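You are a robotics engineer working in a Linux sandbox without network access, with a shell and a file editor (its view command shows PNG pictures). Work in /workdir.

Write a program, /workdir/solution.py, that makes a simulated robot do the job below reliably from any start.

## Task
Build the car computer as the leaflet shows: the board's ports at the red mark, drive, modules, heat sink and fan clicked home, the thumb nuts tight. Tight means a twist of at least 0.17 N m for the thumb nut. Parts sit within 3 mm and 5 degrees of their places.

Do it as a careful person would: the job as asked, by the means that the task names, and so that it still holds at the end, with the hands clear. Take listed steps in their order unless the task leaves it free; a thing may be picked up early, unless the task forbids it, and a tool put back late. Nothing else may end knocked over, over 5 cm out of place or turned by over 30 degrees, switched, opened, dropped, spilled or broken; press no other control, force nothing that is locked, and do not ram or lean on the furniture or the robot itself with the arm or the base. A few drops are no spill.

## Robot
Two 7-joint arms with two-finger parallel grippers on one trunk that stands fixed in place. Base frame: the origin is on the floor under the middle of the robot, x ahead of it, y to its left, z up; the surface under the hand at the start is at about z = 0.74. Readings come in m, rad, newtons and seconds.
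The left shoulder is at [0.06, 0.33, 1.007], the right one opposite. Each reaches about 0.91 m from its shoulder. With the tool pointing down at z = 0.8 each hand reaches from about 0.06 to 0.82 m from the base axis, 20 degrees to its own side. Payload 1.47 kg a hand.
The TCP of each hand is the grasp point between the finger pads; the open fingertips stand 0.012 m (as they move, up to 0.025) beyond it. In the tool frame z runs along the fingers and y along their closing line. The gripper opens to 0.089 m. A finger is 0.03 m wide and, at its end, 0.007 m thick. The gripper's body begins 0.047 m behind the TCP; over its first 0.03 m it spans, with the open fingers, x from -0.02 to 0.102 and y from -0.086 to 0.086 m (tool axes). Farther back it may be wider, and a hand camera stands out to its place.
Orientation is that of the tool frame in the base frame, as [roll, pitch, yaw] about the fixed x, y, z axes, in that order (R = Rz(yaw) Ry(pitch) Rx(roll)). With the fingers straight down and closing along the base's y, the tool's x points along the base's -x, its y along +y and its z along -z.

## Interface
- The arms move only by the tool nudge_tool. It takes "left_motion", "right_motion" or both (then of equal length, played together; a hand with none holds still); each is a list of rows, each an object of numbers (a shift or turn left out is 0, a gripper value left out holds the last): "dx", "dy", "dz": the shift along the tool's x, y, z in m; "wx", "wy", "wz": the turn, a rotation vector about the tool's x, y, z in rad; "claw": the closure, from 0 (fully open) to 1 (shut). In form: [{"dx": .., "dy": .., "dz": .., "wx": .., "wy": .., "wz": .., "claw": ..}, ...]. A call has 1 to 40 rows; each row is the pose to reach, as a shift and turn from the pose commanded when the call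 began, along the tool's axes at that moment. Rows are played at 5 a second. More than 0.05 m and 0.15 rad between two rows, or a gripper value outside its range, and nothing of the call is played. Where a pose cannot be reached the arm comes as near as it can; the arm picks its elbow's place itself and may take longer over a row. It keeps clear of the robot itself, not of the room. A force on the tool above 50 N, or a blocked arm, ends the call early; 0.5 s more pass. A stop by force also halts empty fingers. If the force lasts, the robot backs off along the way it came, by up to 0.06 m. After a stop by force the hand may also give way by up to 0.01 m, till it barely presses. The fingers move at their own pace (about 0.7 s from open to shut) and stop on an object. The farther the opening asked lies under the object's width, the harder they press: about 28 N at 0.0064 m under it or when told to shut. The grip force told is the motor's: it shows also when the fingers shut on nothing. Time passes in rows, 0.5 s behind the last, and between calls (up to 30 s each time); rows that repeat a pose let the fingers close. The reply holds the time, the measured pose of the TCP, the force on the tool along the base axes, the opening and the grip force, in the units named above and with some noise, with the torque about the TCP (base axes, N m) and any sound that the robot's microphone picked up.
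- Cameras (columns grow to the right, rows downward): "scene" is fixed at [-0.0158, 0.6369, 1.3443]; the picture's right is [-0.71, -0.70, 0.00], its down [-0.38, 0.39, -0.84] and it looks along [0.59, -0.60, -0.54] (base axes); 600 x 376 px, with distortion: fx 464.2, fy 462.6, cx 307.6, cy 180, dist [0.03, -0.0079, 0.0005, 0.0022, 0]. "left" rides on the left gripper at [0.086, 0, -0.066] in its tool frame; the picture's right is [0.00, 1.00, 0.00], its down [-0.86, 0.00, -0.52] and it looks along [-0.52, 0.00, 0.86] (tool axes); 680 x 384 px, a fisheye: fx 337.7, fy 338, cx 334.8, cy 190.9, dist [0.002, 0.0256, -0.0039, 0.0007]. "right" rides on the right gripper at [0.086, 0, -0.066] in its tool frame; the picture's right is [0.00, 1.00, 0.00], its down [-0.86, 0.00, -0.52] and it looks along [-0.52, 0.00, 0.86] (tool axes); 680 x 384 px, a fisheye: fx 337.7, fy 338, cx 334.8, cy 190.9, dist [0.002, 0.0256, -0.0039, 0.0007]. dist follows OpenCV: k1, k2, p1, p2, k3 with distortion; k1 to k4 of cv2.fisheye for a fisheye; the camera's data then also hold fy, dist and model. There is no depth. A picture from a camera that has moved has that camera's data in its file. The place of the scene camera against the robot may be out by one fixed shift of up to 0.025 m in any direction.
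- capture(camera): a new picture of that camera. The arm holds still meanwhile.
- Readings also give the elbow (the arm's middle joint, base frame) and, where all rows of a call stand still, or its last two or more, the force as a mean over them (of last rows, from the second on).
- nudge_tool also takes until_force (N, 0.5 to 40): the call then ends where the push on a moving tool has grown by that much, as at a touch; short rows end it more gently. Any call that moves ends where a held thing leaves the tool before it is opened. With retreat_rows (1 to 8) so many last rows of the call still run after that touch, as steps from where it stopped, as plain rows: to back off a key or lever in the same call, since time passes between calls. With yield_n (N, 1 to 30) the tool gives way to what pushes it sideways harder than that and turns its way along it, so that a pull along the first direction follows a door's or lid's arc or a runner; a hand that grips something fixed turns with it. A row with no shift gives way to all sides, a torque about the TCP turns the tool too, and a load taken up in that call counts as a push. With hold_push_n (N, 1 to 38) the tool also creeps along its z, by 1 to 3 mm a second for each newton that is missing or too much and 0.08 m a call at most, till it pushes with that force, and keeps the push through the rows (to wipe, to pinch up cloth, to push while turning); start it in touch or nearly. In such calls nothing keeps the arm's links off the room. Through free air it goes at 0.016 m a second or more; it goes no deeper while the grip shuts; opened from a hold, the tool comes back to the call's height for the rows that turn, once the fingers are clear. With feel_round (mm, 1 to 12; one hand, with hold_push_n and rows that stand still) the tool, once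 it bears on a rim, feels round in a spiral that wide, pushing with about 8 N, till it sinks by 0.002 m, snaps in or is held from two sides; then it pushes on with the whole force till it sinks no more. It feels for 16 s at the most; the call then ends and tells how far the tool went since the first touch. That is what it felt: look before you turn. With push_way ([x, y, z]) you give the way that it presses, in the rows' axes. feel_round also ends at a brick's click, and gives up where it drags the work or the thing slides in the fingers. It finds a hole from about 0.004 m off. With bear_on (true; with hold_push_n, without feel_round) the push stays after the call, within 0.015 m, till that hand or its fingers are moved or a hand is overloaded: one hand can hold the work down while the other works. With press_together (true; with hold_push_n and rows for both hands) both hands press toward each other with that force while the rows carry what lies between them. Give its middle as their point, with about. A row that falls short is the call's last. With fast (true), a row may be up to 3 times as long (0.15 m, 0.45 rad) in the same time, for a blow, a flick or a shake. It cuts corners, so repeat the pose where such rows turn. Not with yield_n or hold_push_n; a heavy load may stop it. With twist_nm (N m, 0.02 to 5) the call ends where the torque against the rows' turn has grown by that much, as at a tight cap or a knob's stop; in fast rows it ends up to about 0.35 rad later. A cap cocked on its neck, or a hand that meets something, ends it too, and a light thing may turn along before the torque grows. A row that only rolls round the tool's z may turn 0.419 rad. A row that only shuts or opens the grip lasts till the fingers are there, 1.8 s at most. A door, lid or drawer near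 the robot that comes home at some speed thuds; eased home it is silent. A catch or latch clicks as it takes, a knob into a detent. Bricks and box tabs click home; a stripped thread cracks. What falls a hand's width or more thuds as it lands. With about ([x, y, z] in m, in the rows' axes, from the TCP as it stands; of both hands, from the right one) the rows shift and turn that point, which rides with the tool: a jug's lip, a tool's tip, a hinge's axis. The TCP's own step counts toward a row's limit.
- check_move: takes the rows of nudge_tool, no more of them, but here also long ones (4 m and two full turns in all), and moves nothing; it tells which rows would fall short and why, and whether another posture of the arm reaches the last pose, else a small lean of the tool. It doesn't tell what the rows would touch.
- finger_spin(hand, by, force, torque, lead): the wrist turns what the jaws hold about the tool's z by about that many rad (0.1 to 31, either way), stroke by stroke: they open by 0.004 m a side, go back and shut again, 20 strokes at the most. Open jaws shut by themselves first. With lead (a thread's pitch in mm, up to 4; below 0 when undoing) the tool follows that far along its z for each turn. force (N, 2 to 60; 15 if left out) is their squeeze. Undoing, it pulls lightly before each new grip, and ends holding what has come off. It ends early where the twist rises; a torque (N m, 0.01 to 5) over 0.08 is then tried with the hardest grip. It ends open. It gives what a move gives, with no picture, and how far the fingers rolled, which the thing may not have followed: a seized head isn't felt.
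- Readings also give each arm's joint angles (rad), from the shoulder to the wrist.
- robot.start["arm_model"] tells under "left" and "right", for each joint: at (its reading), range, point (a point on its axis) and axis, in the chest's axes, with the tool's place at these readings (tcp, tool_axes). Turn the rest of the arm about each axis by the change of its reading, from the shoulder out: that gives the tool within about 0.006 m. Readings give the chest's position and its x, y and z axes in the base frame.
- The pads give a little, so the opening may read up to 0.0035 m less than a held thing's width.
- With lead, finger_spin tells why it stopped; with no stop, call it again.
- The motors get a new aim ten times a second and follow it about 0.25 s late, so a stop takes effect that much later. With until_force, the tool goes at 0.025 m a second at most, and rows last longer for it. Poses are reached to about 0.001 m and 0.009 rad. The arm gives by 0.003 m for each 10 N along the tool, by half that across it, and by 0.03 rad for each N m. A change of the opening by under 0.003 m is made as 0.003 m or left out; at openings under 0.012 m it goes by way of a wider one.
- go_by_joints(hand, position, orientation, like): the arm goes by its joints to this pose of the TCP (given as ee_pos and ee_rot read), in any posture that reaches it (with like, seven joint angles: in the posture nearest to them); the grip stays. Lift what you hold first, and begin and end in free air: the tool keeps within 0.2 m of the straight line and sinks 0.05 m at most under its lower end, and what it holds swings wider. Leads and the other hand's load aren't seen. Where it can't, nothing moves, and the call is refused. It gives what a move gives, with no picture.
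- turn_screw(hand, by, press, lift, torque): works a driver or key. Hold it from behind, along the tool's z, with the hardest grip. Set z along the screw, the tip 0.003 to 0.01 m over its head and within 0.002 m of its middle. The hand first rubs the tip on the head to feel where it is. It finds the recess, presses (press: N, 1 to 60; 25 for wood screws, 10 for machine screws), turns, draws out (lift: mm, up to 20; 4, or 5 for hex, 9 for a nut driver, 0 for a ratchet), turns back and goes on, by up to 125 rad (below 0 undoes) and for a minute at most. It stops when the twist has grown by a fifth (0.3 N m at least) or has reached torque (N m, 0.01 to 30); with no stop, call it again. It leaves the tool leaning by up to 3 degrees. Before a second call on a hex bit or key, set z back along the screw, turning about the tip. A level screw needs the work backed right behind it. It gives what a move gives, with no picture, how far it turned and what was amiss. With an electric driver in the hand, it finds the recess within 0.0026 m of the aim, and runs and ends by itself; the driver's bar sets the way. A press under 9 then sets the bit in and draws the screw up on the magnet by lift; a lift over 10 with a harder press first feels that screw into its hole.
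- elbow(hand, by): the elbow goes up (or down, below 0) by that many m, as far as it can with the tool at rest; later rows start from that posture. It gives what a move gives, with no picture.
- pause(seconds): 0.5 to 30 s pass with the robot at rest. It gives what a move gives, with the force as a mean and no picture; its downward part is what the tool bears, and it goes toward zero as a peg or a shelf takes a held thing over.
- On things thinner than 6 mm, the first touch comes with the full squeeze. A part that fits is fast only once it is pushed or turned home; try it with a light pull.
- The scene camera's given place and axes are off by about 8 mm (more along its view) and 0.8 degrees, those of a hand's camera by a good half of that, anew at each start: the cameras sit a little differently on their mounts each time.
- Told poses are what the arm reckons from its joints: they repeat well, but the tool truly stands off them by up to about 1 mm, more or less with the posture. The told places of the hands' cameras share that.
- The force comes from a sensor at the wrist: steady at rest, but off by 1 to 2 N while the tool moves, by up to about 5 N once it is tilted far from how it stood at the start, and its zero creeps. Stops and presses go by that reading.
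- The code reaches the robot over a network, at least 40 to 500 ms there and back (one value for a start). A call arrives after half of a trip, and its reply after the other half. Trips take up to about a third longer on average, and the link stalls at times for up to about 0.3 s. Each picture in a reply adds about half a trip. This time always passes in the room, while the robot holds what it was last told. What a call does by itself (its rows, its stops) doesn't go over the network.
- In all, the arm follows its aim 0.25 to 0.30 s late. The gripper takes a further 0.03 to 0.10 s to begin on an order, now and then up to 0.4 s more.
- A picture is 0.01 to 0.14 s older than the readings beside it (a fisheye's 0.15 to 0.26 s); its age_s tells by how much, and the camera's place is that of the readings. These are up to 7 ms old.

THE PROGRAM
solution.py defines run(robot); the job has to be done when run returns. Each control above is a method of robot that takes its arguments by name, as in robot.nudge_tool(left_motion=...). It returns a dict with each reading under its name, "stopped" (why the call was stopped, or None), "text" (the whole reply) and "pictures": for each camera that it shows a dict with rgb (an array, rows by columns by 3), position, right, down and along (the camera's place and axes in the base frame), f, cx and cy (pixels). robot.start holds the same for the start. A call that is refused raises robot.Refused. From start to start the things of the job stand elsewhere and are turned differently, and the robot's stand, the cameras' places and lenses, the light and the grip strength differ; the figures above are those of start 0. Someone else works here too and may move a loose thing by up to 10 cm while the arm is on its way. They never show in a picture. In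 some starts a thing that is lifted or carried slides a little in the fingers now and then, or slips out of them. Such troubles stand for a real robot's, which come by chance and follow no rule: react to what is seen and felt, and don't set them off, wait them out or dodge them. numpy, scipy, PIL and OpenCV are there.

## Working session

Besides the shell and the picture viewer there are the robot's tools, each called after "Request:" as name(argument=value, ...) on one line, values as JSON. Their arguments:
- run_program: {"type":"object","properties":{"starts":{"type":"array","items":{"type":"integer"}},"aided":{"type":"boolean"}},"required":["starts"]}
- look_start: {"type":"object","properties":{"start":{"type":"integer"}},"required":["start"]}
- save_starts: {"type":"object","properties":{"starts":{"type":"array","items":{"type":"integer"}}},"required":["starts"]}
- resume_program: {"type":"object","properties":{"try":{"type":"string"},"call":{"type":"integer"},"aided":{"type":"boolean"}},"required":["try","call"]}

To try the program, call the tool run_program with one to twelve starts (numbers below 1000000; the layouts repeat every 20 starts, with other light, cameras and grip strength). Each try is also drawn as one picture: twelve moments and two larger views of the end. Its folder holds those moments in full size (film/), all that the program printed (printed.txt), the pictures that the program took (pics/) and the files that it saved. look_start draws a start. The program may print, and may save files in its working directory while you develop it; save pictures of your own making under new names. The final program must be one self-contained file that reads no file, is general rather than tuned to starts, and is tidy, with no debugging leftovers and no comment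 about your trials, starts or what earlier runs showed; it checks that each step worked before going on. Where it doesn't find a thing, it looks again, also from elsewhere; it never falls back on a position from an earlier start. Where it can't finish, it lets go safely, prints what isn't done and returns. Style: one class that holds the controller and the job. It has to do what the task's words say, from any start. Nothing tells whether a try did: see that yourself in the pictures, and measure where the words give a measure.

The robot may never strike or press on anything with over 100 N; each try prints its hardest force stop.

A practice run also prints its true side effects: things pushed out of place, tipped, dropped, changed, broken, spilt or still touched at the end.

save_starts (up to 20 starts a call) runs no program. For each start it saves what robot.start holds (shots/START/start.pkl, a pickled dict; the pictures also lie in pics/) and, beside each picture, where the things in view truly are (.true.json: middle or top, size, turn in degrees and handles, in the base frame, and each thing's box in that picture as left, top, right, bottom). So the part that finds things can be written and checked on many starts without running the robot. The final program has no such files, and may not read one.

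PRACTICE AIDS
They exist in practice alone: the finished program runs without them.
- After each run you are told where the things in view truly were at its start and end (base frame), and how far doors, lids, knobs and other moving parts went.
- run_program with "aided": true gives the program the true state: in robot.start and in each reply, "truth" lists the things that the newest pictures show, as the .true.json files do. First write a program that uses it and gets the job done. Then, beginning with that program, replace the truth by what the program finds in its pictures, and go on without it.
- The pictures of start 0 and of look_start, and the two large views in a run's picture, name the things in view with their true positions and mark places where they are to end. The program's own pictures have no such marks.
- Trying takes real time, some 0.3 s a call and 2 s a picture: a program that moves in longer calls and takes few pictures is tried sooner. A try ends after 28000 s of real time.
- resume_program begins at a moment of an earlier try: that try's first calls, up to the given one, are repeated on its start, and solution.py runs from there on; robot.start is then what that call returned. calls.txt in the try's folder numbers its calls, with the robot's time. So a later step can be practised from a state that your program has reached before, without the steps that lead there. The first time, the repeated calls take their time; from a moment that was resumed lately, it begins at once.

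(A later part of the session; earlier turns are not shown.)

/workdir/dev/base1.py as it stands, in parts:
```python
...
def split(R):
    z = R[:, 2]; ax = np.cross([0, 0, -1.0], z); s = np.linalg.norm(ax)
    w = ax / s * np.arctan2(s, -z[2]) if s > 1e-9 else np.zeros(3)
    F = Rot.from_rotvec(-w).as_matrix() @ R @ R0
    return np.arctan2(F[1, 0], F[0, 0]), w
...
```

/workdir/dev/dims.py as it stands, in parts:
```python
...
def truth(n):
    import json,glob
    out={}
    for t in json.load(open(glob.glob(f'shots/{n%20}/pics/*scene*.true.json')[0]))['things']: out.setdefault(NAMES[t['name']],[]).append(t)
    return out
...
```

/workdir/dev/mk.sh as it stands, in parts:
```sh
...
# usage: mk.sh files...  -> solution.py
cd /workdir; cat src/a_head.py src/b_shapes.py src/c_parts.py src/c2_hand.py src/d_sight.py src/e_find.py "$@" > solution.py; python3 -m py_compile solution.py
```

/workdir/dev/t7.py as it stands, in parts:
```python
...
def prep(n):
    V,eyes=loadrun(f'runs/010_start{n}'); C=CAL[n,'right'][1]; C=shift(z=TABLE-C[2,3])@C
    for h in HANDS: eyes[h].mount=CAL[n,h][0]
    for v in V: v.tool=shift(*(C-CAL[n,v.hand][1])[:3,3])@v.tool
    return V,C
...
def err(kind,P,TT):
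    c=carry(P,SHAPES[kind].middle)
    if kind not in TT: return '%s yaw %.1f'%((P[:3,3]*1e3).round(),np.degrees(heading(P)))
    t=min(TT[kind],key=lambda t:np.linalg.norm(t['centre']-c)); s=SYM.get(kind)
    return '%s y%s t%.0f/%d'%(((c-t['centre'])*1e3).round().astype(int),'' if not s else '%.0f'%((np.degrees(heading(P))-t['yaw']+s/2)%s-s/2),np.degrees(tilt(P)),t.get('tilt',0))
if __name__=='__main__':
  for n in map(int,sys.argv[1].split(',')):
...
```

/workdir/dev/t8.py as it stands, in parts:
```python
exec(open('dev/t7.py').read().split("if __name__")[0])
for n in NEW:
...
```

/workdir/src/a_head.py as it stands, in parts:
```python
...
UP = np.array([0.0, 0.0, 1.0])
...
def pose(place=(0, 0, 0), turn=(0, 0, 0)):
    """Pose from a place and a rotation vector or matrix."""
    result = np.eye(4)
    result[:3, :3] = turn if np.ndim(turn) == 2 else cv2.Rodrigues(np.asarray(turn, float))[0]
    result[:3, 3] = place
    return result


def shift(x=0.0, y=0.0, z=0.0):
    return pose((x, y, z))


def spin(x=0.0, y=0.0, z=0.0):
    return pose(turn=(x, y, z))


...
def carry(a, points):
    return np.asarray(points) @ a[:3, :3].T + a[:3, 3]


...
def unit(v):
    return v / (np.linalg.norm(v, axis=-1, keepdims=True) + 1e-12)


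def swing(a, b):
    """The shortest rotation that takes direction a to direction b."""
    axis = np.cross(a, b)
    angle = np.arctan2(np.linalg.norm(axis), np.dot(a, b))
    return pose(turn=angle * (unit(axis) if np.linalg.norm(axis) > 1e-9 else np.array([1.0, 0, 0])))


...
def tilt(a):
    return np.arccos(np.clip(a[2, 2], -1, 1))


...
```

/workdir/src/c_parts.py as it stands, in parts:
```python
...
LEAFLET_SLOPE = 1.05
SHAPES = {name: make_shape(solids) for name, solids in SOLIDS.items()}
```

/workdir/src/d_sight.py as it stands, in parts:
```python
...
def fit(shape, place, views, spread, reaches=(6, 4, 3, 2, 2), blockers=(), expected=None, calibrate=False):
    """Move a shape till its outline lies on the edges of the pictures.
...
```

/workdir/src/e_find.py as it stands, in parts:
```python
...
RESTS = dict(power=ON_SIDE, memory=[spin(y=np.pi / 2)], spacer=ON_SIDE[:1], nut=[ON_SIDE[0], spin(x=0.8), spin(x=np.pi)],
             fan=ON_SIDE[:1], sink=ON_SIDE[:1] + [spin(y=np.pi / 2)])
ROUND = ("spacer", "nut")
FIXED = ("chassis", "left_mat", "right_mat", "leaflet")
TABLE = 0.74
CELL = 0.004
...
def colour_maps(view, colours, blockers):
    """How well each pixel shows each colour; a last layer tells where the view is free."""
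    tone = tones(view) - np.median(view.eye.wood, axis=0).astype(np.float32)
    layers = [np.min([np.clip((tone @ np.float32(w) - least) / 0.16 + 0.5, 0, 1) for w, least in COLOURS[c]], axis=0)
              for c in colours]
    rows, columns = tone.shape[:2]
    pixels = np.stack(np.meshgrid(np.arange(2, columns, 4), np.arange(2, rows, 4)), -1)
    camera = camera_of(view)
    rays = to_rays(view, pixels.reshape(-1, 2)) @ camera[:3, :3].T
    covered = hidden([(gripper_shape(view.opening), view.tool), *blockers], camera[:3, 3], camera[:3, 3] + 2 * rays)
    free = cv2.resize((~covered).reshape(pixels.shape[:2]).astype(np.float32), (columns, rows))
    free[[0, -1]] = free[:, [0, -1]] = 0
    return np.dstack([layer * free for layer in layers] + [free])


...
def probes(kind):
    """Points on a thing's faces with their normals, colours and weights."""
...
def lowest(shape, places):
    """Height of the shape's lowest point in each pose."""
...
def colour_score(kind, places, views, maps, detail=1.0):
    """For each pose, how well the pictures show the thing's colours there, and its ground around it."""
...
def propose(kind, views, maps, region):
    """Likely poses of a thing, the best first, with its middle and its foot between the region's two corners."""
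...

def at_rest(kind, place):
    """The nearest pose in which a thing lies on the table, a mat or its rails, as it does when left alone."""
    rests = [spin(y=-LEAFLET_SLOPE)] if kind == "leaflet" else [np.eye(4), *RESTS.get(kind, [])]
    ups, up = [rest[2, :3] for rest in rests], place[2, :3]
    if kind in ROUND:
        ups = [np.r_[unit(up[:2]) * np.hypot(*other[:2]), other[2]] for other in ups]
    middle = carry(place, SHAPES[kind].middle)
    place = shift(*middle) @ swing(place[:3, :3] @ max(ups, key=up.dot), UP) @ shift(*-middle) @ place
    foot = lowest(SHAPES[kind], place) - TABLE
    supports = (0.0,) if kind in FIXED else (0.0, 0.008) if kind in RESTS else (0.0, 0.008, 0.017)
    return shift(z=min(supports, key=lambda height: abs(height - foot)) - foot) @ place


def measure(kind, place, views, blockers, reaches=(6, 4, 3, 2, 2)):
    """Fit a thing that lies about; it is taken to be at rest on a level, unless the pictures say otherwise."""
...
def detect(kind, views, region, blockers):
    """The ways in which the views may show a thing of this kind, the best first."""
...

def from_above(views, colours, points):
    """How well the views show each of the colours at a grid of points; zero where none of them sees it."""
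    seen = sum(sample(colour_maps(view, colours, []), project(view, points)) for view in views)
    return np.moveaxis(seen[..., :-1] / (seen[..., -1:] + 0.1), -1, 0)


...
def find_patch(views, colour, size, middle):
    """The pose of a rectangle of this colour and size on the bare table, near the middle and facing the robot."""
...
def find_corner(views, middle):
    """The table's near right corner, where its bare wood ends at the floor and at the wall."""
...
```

```bash
cd /workdir && python3 - <<'EOF'
s=open('dev/t7.py').read()
a=s.index("if __name__")
s=s[:a]+'''def furnish(V,C):
    Vs=[v for v in V if v.tag=='survey']; c=C[:3,3]; F={}
    for kind,side,h in (('left_mat',1,'left'),('right_mat',-1,'right')):
        W=[v for v in Vs if v.hand==h]; F[kind]=measure(kind,find_patch(W,'brown',2*SHAPES[kind].half[:2],c+[0,0.26*side,0]),W,[],(8,6,4,3,2,2)).pose
    F['leaflet']=measure('leaflet',find_patch(V,'white',(0.03,0.43),c+[0.18,0,0])@shift(-0.019)@spin(y=-LEAFLET_SLOPE),Vs,[],(14,8,6,4,3,2,2)).pose
    F['room']=shift(*find_corner(Vs,c),TABLE); return F
if __name__=='__main__':
  for n in map(int,sys.argv[1].split(',')):
    V,C=prep(n); TT=truth(n); F=furnish(V,C); B=[(SHAPES['chassis'],C),(SHAPES['leaflet'],F['leaflet'])]; print('==',n)
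    for kind in sys.argv[2].split(','):
        h='right' if kind in('cover','spacer','nut') else 'left'
        Vs=[v for v in V if v.tag=='survey' and v.hand==h]; t=time.time(); o=F['room'][:3,3]
        reg=np.array([[o[0]+0.005,o[1] if h=='right' else C[1,3],TABLE],[o[0]+0.5,C[1,3]+0.5*(h=='left'),TABLE+0.017]])
        for rep in range(2 if kind in ROUND else 1):
            R=detect(kind,Vs,reg,B); K=[]
            for r in R:
                if all(np.linalg.norm(carry(r.pose,SHAPES[kind].middle)-carry(k.pose,SHAPES[kind].middle))>0.02 for k in K): K.append(r)
            print(kind,'%.0fs'%(time.time()-t),' | '.join('%.2f(%.2f) %s'%(r.score,r.match,err(kind,r.pose,TT)) for r in K[:5 if kind in ROUND else 2]))
            B+= [(SHAPES[kind],r.pose) for r in K[:4 if kind in ROUND else 1]]
            if len(K)>=4: break
'''
open('dev/t7.py','w').write(s)
EOF
export OMP_NUM_THREADS=1; K=board,drive,fan,sink,memory,power,cover,spacer,nut; (python3 dev/t7.py 20,21,22,23,24,26 $K > /tmp/a & python3 dev/t7.py 27,28,30,32,34 $K > /tmp/b; wait; cat /tmp/a /tmp/b) > /tmp/c; for k in board drive fan sink memory power cover spacer nut; do grep ^$k /tmp/c | sed 's/  */ /g; s/\[ /[/g' | cut -c1-200; done
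```

```text
board 2s 0.58(0.71) [0 0 1] y0 t0/0
board 2s 0.57(0.73) [1 0 1] y-0 t0/0
board 2s 0.60(0.71) [0 0 0] y-0 t11/11
board 2s 0.68(0.77) [-1 0 0] y1 t18/17
board 2s 0.61(0.79) [-1 0 1] y-0 t10/10
board 2s 0.64(0.78) [1 -1 0] y-0 t0/0
board 2s 0.63(0.74) [-1 0 1] y0 t10/10
board 2s 0.62(0.74) [0 0 1] y0 t0/0
board 3s 0.67(0.75) [1 1 1] y-0 t15/14 | 0.18(0.29) [44 -20 -8] y-0 t14/14
board 2s 0.66(0.80) [2 2 0] y-0 t0/0
board 2s 0.59(0.74) [-1 1 1] y-0 t0/0
drive 2s 0.73(0.87) [0 -1 1] y0 t0/0
drive 2s 0.77(0.92) [0 0 0] y1 t0/0 | 0.30(0.45) [4 37 -7] y0 t0/0
drive 1s 0.73(0.88) [0 0 0] y-0 t0/0 | 0.28(0.44) [-10 -24 0] y-0 t0/0
drive 1s 0.70(0.83) [-1 -1 1] y0 t0/0 | 0.33(0.44) [-24 13 0] y0 t0/0
drive 1s 0.74(0.90) [-1 -1 0] y0 t0/0 | 0.36(0.50) [-20 21 0] y0 t0/0
drive 1s 0.71(0.86) [0 -1 0] y0 t0/0 | 0.31(0.47) [-3 36 5] y-1 t7/0
drive 1s 0.76(0.91) [-1 0 0] y1 t0/0
drive 1s 0.69(0.81) [0 -1 1] y0 t0/0 | 0.28(0.37) [-6 24 -6] y-0 t0/0
drive 1s 0.74(0.88) [1 0 0] y-0 t0/0 | 0.25(0.38) [21 -17 0] y0 t0/0
drive 2s 0.74(0.89) [2 1 0] y0 t0/0 | 0.29(0.43) [1 31 0] y0 t0/0
drive 1s 0.73(0.86) [-1 0 1] y0 t0/0 | 0.31(0.45) [-1 29 0] y0 t0/0
fan 1s 0.75(0.80) [-1 -1 0] y0 t0/0 | 0.37(0.41) [21 0 14] y7 t47/0
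fan 1s 0.71(0.77) [0 0 1] y0 t0/0 | 0.39(0.44) [-10 4 20] y41 t101/0
fan 2s 0.69(0.74) [0 0 0] y-0 t0/0
fan 1s 0.73(0.77) [-1 -1 0] y-0 t0/0 | 0.27(0.30) [1 0 33] y-11 t101/0
fan 1s 0.72(0.79) [0 -1 1] y0 t0/0 | 0.34(0.38) [-12 5 18] y-20 t97/0
fan 2s 0.75(0.79) [0 -1 0] y0 t0/0 | 0.25(0.28) [1 14 29] y-20 t86/0
fan 2s 0.70(0.76) [-1 0 0] y1 t0/0 | 0.27(0.31) [3 8 29] y-43 t99/0
fan 1s 0.75(0.93) [-1 0 0] y0 t0/0 | 0.47(0.55) [13 3 14] y3 t90/0
fan 2s 0.61(0.67) [0 -1 0] y0 t0/0
fan 2s 0.72(0.78) [2 1 0] y0 t0/0
fan 1s 0.72(0.77) [-1 0 0] y0 t0/0 | 0.33(0.40) [6 -10 22] y32 t99/0
sink 2s 0.70(0.76) [-1 -1 -1] y1 t2/0 | 0.21(0.25) [-144 175 6] y4 t55/0
sink 2s 0.73(0.80) [0 0 -2] y-1 t5/0 | 0.35(0.42) [-168 112 7] y-52 t63/0
sink 2s 0.60(0.67) [-1 0 -1] y1 t0/0 | 0.20(0.25) [-214 44 14] y14 t90/0
sink 2s 0.70(0.77) [-2 0 -1] y-90 t5/0 | 0.27(0.33) [8 -6 23] y55 t96/0
sink 2s 0.60(0.66) [-1 -1 0] y-0 t0/0 | 0.21(0.27) [-182 157 -3] y-81 t123/0
sink 2s 0.64(0.68) [0 0 0] y0 t0/0 | 0.18(0.23) [-158 -86 14] y-20 t90/0
sink 2s 0.67(0.73) [-1 0 -1] y0 t5/0 | 0.31(0.37) [-163 130 9] y83 t67/0
sink 2s 0.69(0.76) [0 -1 0] y-0 t0/0 | 0.15(0.20) [-93 -22 72] y-11 t55/0
sink 2s 0.59(0.65) [0 -1 -1] y1 t0/0 | 0.17(0.22) [-155 172 8] y1 t112/0
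sink 2s 0.61(0.68) [2 1 -1] y-0 t0/0 | 0.29(0.37) [-139 -220 31] y3 t108/0
sink 2s 0.63(0.69) [-1 0 0] y0 t0/0 | 0.15(0.22) [-144 -28 16] y2 t111/0
memory 1s 0.43(0.59) [-1 1 -1] y0 t5/0 | 0.43(0.73) [-45 119 -9] y67 t0/0
memory 2s 0.42(0.72) [91 179 -9] y-61 t0/0 | 0.41(0.67) [61 200 -15] y30 t8/0
memory 2s 0.35(0.49) [-1 2 1] y-0 t2/0 | 0.32(0.46) [19 2 -1] y1 t0/0
memory 2s 0.45(0.59) [0 0 0] y-0 t0/0 | 0.30(0.43) [-22 -2 0] y-0 t0/0
memory 1s 0.46(0.62) [2 0 0] y1 t0/0 | 0.31(0.45) [-20 1 0] y-1 t0/0
memory 2s 0.46(0.63) [0 1 0] y-0 t5/0 | 0.29(0.42) [-22 1 0] y-1 t5/0
memory 2s 0.42(0.60) [-1 1 -2] y2 t5/0 | 0.37(0.62) [91 136 -11] y71 t81/0
memory 1s 0.47(0.60) [0 0 0] y1 t0/0 | 0.41(0.69) [-64 150 -16] y88 t7/0
memory 2s 0.50(0.78) [-18 169 -7] y68 t0/0 | 0.41(0.65) [-29 158 8] y66 t9/0
memory 2s 0.48(0.63) [2 2 -1] y1 t0/0 | 0.34(0.47) [-18 2 -1] y-0 t0/0
memory 1s 0.48(0.65) [-1 2 1] y0 t0/0 | 0.30(0.44) [-22 2 1] y0 t0/0
power 1s 0.27(0.53) [0 0 0] y1 t0/0 | 0.14(0.28) [253 297 1] y2 t30/0
power 1s 0.24(0.52) [4 -2 5] y1 t15/0 | 0.19(0.34) [-5 -12 -12] y1 t5/0
power 1s 0.16(0.43) [3 0 7] y0 t10/0
power 1s 0.57(0.83) [-1 0 1] y-0 t90/91
power 1s 0.28(0.56) [0 -1 1] y0 t0/0
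power 2s 0.29(0.54) [1 -1 4] y-0 t1/0 | 0.07(0.21) [239 286 12] y34 t2/0
power 1s 0.22(0.46) [-1 0 5] y0 t3/0
power 2s 0.30(0.51) [1 -1 0] y-0 t0/0 | 0.12(0.26) [253 314 -17] y-42 t87/0
power 1s 0.23(0.45) [3 3 4] y-2 t14/0
power 2s 0.19(0.50) [2 2 1] y-0 t0/0
power 1s 0.51(0.74) [0 0 1] y0 t90/91 | 0.10(0.32) [233 270 17] y-43 t33/91
cover 3s 0.66(0.73) [0 0 1] y-0 t0/0 | 0.11(0.14) [-2 63 -15] y72 t9/0
cover 3s 0.76(0.85) [1 1 -1] y0 t0/0 | 0.19(0.23) [-51 0 1] y0 t0/0
cover 3s 0.65(0.75) [1 1 0] y0 t7/7 | 0.09(0.13) [-22 -56 -27] y-6 t11/7
cover 3s 0.68(0.76) [0 1 0] y1 t8/7 | 0.24(0.30) [49 -1 3] y0 t9/7
cover 3s 0.61(0.69) [0 1 0] y1 t8/7 | 0.18(0.26) [55 3 -6] y2 t9/7
cover 3s 0.71(0.80) [0 0 -3] y0 t1/0 | 0.15(0.19) [-53 0 1] y0 t0/0
cover 3s 0.70(0.80) [0 1 -2] y1 t1/0 | 0.11(0.15) [58 23 -14] y29 t13/0
cover 3s 0.71(0.80) [0 0 -1] y0 t0/0 | 0.12(0.17) [-62 1 -7] y-2 t10/0
cover 3s 0.69(0.83) [0 0 1] y-0 t6/7 | 0.11(0.13) [49 -25 0] y-22 t10/7
cover 3s 0.67(0.76) [3 0 0] y0 t0/0 | 0.10(0.13) [8 45 -7] y-78 t9/0
cover 3s 0.66(0.73) [0 1 0] y0 t0/0 | 0.16(0.21) [9 53 0] y0 t0/0
spacer 2s 0.83(0.93) [0 -1 1] y t0/0 | 0.79(0.89) [0 -1 1] y t0/0 | 0.76(0.84) [-1 -1 1] y t0/0 | 0.71(0.79) [0 -2 1] y t0/0
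spacer 2s 0.86(0.94) [0 0 0] y t0/0 | 0.84(0.94) [0 0 1] y t0/0 | 0.81(0.90) [0 0 0] y t0/0 | 0.77(0.82) [1 0 3] y t85/90
spacer 1s 0.87(0.94) [0 0 0] y t0/0 | 0.86(0.95) [0 0 0] y t0/0 | 0.83(0.93) [0 0 0] y t0/0 | 0.81(0.89) [0 0 0] y t0/0
spacer 2s 0.86(0.96) [0 0 1] y t0/0 | 0.86(0.94) [0 0 1] y t0/0 | 0.85(0.95) [0 -1 0] y t0/0 | 0.85(0.94) [0 0 1] y t0/0
spacer 2s 0.86(0.94) [-1 0 0] y t0/0 | 0.81(0.90) [0 0 0] y t0/0 | 0.80(0.89) [-1 0 0] y t0/0 | 0.75(0.81) [-1 0 1] y t89/90 | 0.32(0.35) [1 -12 20] y t4/90
spacer 2s 0.87(0.95) [0 0 0] y t0/0 | 0.85(0.94) [-1 -1 0] y t0/0 | 0.85(0.96) [0 0 1] y t0/0 | 0.84(0.93) [0 0 1] y t0/0 | 0.29(0.35) [-13 0 -17] y t120/0
spacer 2s 0.85(0.94) [0 1 0] y t0/0 | 0.80(0.85) [0 0 2] y t85/90 | 0.76(0.82) [-1 0 1] y t90/90 | 0.75(0.80) [-1 0 1] y t90/90
spacer 2s 0.87(0.96) [0 0 0] y t0/0 | 0.85(0.93) [-1 0 1] y t0/0 | 0.80(0.91) [0 0 1] y t0/0
spacer 3s 0.76(0.94) [0 0 1] y t0/0 | 0.72(0.92) [0 0 0] y t0/0 | 0.63(0.88) [0 0 1] y t0/0 | 0.27(0.38) [-14 3 -14] y t90/0 | 0.24(0.51) [-10 -12 -19] y t109/0
spacer 2s 0.90(0.97) [1 1 0] y t0/0 | 0.90(0.97) [0 1 0] y t0/0 | 0.85(0.93) [1 0 0] y t0/0 | 0.81(0.87) [1 0 3] y t87/90
spacer 2s 0.87(0.94) [3 -1 1] y t0/0 | 0.84(0.94) [2 -1 1] y t0/0 | 0.84(0.91) [2 -1 1] y t0/0 | 0.81(0.90) [2 -1 1] y t0/0
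spacer 1s 0.85(0.94) [0 0 0] y t0/0 | 0.84(0.95) [0 0 0] y t0/0 | 0.76(0.82) [-1 0 1] y t90/90 | 0.73(0.78) [0 -1 1] y t88/90
nut 2s 0.86(0.96) [0 -1 1] y t0/0 | 0.76(0.86) [0 -1 1] y t0/0 | 0.73(0.84) [0 -1 1] y t0/0 | 0.50(0.59) [0 -3 4] y t46/0
nut 2s 0.89(0.96) [0 0 1] y t0/0 | 0.83(0.92) [0 0 1] y t0/0 | 0.81(0.88) [0 0 1] y t0/0 | 0.63(0.73) [1 -1 1] y t51/44
nut 2s 0.83(0.92) [1 0 1] y t0/0 | 0.81(0.89) [0 -2 1] y t0/0 | 0.79(0.90) [0 0 1] y t0/0 | 0.74(0.81) [0 0 1] y t0/0
nut 2s 0.84(0.92) [0 0 1] y t0/0 | 0.84(0.92) [1 -1 1] y t0/0 | 0.81(0.90) [0 0 1] y t0/0
nut 3s 0.69(0.83) [1 0 1] y t0/0
nut 2s 0.85(0.94) [-1 -2 1] y t0/0 | 0.77(0.84) [-1 -1 0] y t0/0 | 0.59(0.69) [-1 0 1] y t0/0 | 0.58(0.62) [2 -2 1] y t48/0
nut 2s 0.80(0.88) [1 -1 1] y t0/0 | 0.77(0.86) [0 0 1] y t0/0 | 0.72(0.79) [1 0 2] y t49/47
nut 3s 0.57(0.74) [-1 -3 5] y t89/0 | 0.55(0.73) [-4 0 5] y t90/0 | 0.54(0.67) [3 -1 5] y t45/0
nut 2s 0.86(0.93) [-1 0 1] y t0/0 | 0.84(0.92) [0 0 1] y t0/0 | 0.82(0.91) [0 0 1] y t0/0 | 0.58(0.61) [-1 2 3] y t46/0
nut 2s 0.86(0.96) [1 0 1] y t0/0 | 0.83(0.92) [0 -1 1] y t0/0 | 0.82(0.92) [0 0 1] y t0/0
nut 4s 0.77(0.92) [0 0 1] y t0/0 | 0.46(0.56) [11 -3 19] y t108/0 | 0.25(0.31) [-24 0 -8] y t45/0
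nut 2s 0.87(0.96) [1 0 1] y t0/0 | 0.81(0.90) [1 0 1] y t0/0 | 0.79(0.87) [1 0 1] y t46/47 | 0.73(0.79) [1 0 2] y t44/43
nut 2s 0.87(0.95) [3 -1 1] y t0/0 | 0.82(0.93) [1 -2 -4] y t0/0 | 0.76(0.85) [2 -1 1] y t0/0
nut 4s 0.63(0.73) [2 -1 1] y t0/0 | 0.45(0.52) [2 -5 6] y t91/0 | 0.08(0.11) [-14 17 -8] y t0/0
nut 2s 0.86(0.93) [0 -1 1] y t0/0 | 0.83(0.90) [0 0 0] y t0/0 | 0.81(0.90) [0 0 1] y t0/0
nut 3s 0.73(0.89) [-2 2 3] y t69/0 | 0.69(0.83) [1 -1 3] y t46/43 | 0.62(0.75) [-3 0 3] y t71/0
```

```bash
cd /workdir && python3 - <<'EOF'
s=open('src/e_find.py').read()
a=s.index('def at_rest'); b=s.index('def from_above')
s=s[:a]+'''def at_rest(kind, place, rests):
    """The poses near this one in which a thing lies on the table, a mat or its rails in one of the given ways."""
    ups, up = [rest[2, :3] for rest in rests], place[2, :3]
    if kind in ROUND:
        ups = [np.r_[unit(up[:2] + 1e-6) * np.hypot(*other[:2]), other[2]] for other in ups]
    middle = carry(place, SHAPES[kind].middle)
    place = shift(*middle) @ swing(place[:3, :3] @ max(ups, key=up.dot), UP) @ shift(*-middle) @ place
    foot = lowest(SHAPES[kind], place) - TABLE
    return [shift(z=height - foot) @ place for height in (0, 0.008, 0.017) if abs(height - foot) < 0.007]


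def fit_level(kind, place, views, blockers, reaches):
    """Fit a thing that can only slide and turn on the level."""
    axes = place[2, :3] ** 2
    spread = np.r_[0.0006 * axes + 0.01 * (1 - axes), 0.2 * axes + 0.004 * (1 - axes)]
    return fit(SHAPES[kind], place, views, spread, reaches, blockers)


def measure(kind, place, views, blockers, reaches=(6, 4, 3, 2, 2)):
    """Fit a loose thing; it is taken to be at rest on a level, unless the pictures say otherwise."""
    free = fit(SHAPES[kind], place, views, [0.01, 0.01, 0.01, 0.2, 0.2, 0.2], reaches, blockers)
    starts = at_rest(kind, free.pose, [np.eye(4), *RESTS.get(kind, [])])
    if tilt(free.pose) > 0.1:
        starts += at_rest(kind, place, [np.eye(4)])
    free.match *= 0.93
    return max([free] + [fit_level(kind, start, views, blockers, reaches) for start in starts], key=lambda r: r.match)


def detect(kind, views, region, others, ground, hints=()):
    """The ways in which the views may show a thing of this kind among the others, the best first."""
    maps = [colour_maps(view, probes(kind).colours, others) for view in views]
    results = []
    for place in [*hints, *propose(kind, views, maps, region)]:
        result = measure(kind, place, views, others + ground, (8, 6, 4, 3, 2, 2))
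        result.score = result.match * np.sqrt(max(colour_score(kind, result.pose[None], views, maps)[0], 0))
        results.append(result)
    return sorted(results, key=lambda result: -result.score)


'''+s[b:]
s=s.replace('''    free = cv2.resize((~covered).reshape(pixels.shape[:2]).astype(np.float32), (columns, rows))
''','''    free = cv2.resize(cv2.erode((~covered).reshape(pixels.shape[:2]).astype(np.float32), None), (columns, rows))
''').replace('''FIXED = ("chassis", "left_mat", "right_mat", "leaflet")
''','')
open('src/e_find.py','w').write(s)
s=open('dev/t7.py').read()
s=s.replace("measure(kind,find_patch","fit_level(kind,find_patch").replace("measure('leaflet'","fit_level('leaflet'").replace("R=detect(kind,Vs,reg,B)","R=detect(kind,Vs,reg,B,[(SHAPES[k],F[k]) for k in ('left_mat','right_mat')])")
s=s.replace("for k in K): K.append(r)","for k in K) and r.score>0.5*R[0].score: K.append(r)")
open('dev/t7.py','w').write(s)
EOF
export OMP_NUM_THREADS=1; K=board,drive,fan,sink,memory,power,cover,spacer,nut; (python3 dev/t7.py 20,21,22,23,24,26 $K > /tmp/a & python3 dev/t7.py 27,28,30,32,34 $K > /tmp/b; wait; cat /tmp/a /tmp/b) > /tmp/c; for k in memory power nut; do grep ^$k /tmp/c | sed 's/  */ /g; s/\[ /[/g' | cut -c1-200; done;  for k in board drive fan sink cover spacer; do grep ^$k /tmp/c | cut -d' ' -f3 | xargs; done
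```

```text
memory 1s 0.48(0.62) [0 -1 0] y-0 t3/0 | 0.25(0.37) [-25 1 0] y-0 t0/0
memory 1s 0.49(0.66) [2 0 2] y1 t3/0 | 0.29(0.43) [26 -3 0] y-0 t0/0
memory 2s 0.50(0.66) [1 1 2] y-1 t5/0
memory 1s 0.53(0.69) [0 0 0] y-0 t0/0 | 0.32(0.46) [-22 -3 -1] y-0 t2/0
memory 1s 0.54(0.71) [0 0 0] y0 t0/0 | 0.35(0.50) [-22 0 0] y-1 t0/0
memory 1s 0.47(0.62) [0 0 0] y-0 t0/0 | 0.29(0.41) [-21 -2 1] y0 t5/0
memory 2s 0.44(0.61) [-1 1 3] y-0 t5/0 | 0.26(0.39) [-27 0 0] y-0 t0/0
memory 2s 0.53(0.68) [0 0 0] y1 t0/0 | 0.34(0.51) [-20 -3 -7] y1 t0/0
memory 1s 0.41(0.58) [1 1 -1] y1 t3/0 | 0.29(0.46) [26 1 0] y2 t0/0
memory 2s 0.51(0.73) [3 0 -7] y0 t0/0 | 0.27(0.42) [-30 1 -1] y0 t0/0
memory 1s 0.51(0.69) [0 2 1] y0 t0/0
power 2s 0.32(0.60) [0 0 1] y0 t0/0
power 2s 0.23(0.46) [1 0 5] y1 t5/0
power 2s 0.17(0.44) [0 1 2] y-1 t0/0
power 2s 0.57(0.83) [-1 0 1] y-0 t90/91
power 1s 0.28(0.55) [0 -1 1] y0 t0/0
power 2s 0.28(0.51) [0 -1 1] y-0 t0/0
power 1s 0.19(0.45) [0 0 1] y1 t0/0
power 1s 0.31(0.55) [0 -1 1] y-0 t0/0
power 1s 0.20(0.43) [1 0 1] y0 t0/0
power 2s 0.19(0.51) [2 2 1] y-0 t0/0
power 2s 0.51(0.74) [0 0 1] y0 t90/91
nut 2s 0.84(0.94) [0 -1 1] y t0/0 | 0.76(0.87) [0 -1 1] y t0/0 | 0.73(0.85) [0 -1 1] y t0/0 | 0.73(0.86) [0 -1 1] y t0/0
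nut 2s 0.89(0.96) [0 0 1] y t0/0 | 0.84(0.91) [0 0 1] y t0/0 | 0.81(0.88) [0 0 1] y t0/0
nut 5s 0.68(0.76) [1 -1 3] y t46/44
nut 2s 0.83(0.91) [1 0 1] y t0/0 | 0.81(0.89) [1 -2 1] y t0/0 | 0.79(0.88) [0 0 1] y t0/0 | 0.76(0.84) [0 0 1] y t0/0
nut 2s 0.86(0.93) [0 0 1] y t0/0 | 0.84(0.92) [1 -1 1] y t0/0 | 0.81(0.91) [0 0 1] y t0/0
nut 4s 0.68(0.83) [1 0 1] y t0/0
nut 2s 0.86(0.94) [0 0 0] y t0/0 | 0.85(0.94) [-1 -2 1] y t0/0 | 0.78(0.85) [-1 -1 0] y t0/0 | 0.60(0.71) [-1 -1 1] y t0/0
nut 2s 0.81(0.89) [1 -1 1] y t0/0 | 0.77(0.86) [0 0 1] y t0/0 | 0.72(0.79) [1 0 1] y t46/47
nut 3s 0.50(0.74) [-1 6 -3] y t46/0
nut 2s 0.86(0.93) [-1 0 1] y t0/0 | 0.84(0.92) [0 0 1] y t0/0 | 0.83(0.89) [0 1 1] y t0/0 | 0.82(0.91) [0 0 1] y t0/0
nut 2s 0.87(0.96) [1 0 1] y t0/0 | 0.82(0.92) [0 -1 1] y t0/0 | 0.82(0.92) [0 0 1] y t0/0
nut 4s 0.76(0.92) [0 0 1] y t0/0
nut 2s 0.87(0.96) [1 0 1] y t0/0 | 0.81(0.90) [1 0 1] y t0/0 | 0.79(0.88) [1 0 1] y t46/47 | 0.73(0.80) [1 0 2] y t44/43
nut 2s 0.87(0.95) [3 -1 1] y t0/0 | 0.83(0.90) [2 -1 1] y t0/0 | 0.76(0.84) [2 -1 1] y t0/0
nut 4s 0.64(0.75) [2 -1 1] y t0/0
nut 2s 0.87(0.95) [0 -1 1] y t0/0 | 0.84(0.91) [0 0 0] y t0/0 | 0.83(0.91) [0 0 1] y t0/0
nut 3s 0.62(0.83) [1 -1 3] y t45/43 | 0.59(0.76) [-12 3 -12] y t41/43
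0.58(0.71) 0.57(0.73) 0.56(0.66) 0.63(0.72) 0.57(0.73) 0.63(0.78) 0.58(0.69) 0.61(0.74) 0.62(0.70) 0.65(0.79) 0.59(0.74)
0.73(0.88) 0.77(0.92) 0.73(0.87) 0.70(0.83) 0.74(0.90) 0.79(0.97) 0.76(0.91) 0.76(0.90) 0.73(0.88) 0.73(0.89) 0.73(0.86)
0.74(0.80) 0.71(0.77) 0.68(0.74) 0.74(0.78) 0.72(0.79) 0.75(0.78) 0.69(0.76) 0.71(0.93) 0.62(0.67) 0.72(0.78) 0.72(0.77)
0.65(0.71) 0.68(0.73) 0.61(0.71) 0.66(0.73) 0.61(0.67) 0.64(0.69) 0.61(0.68) 0.69(0.76) 0.59(0.68) 0.61(0.69) 0.63(0.69)
0.66(0.73) 0.76(0.84) 0.61(0.70) 0.45(0.53) 0.57(0.65) 0.69(0.77) 0.70(0.80) 0.70(0.80) 0.64(0.78) 0.66(0.76) 0.66(0.72)
0.83(0.93) 0.86(0.94) 0.87(0.94) 0.85(0.96) 0.85(0.94) 0.85(0.96) 0.89(0.96) 0.87(0.95) 0.05(0.22) 0.90(0.97) 0.85(0.93) 0.85(0.94)
```

```bash
cd /workdir; ls; wc -l src/*.py; ls dev runs
```

```text
__pycache__
dev
pics
runs
shots
solution.py
src
start0
  188 src/a_head.py
  113 src/b_shapes.py
   35 src/c2_hand.py
   37 src/c_parts.py
  123 src/d_sight.py
  254 src/e_find.py
  127 src/f1_move.py
  877 total
dev:
arm.py
ba.py
ba2.py
ba3.py
base0.py
base1.py
cal.pkl
cam0.py
col2.py
collect.py
corr5.pkl
dims.py
exp1.py
exp2.py
exp3.py
exp_base.py
fake.py
kin0.py
meas.py
mk.sh
mont.py
mounts.pkl
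t1.py
t2.py
t3.py
t4.py
t5.py
t6.py
t7.py
t8.py

runs:
002_start0
003_start0
004_start5
005_start9
006_start1
006_start10
006_start13
006_start3
007_start5
008_start5
009_start5
010_start20
010_start21
010_start22
010_start23
010_start24
010_start26
010_start27
010_start28
010_start29
010_start30
010_start32
010_start34
```

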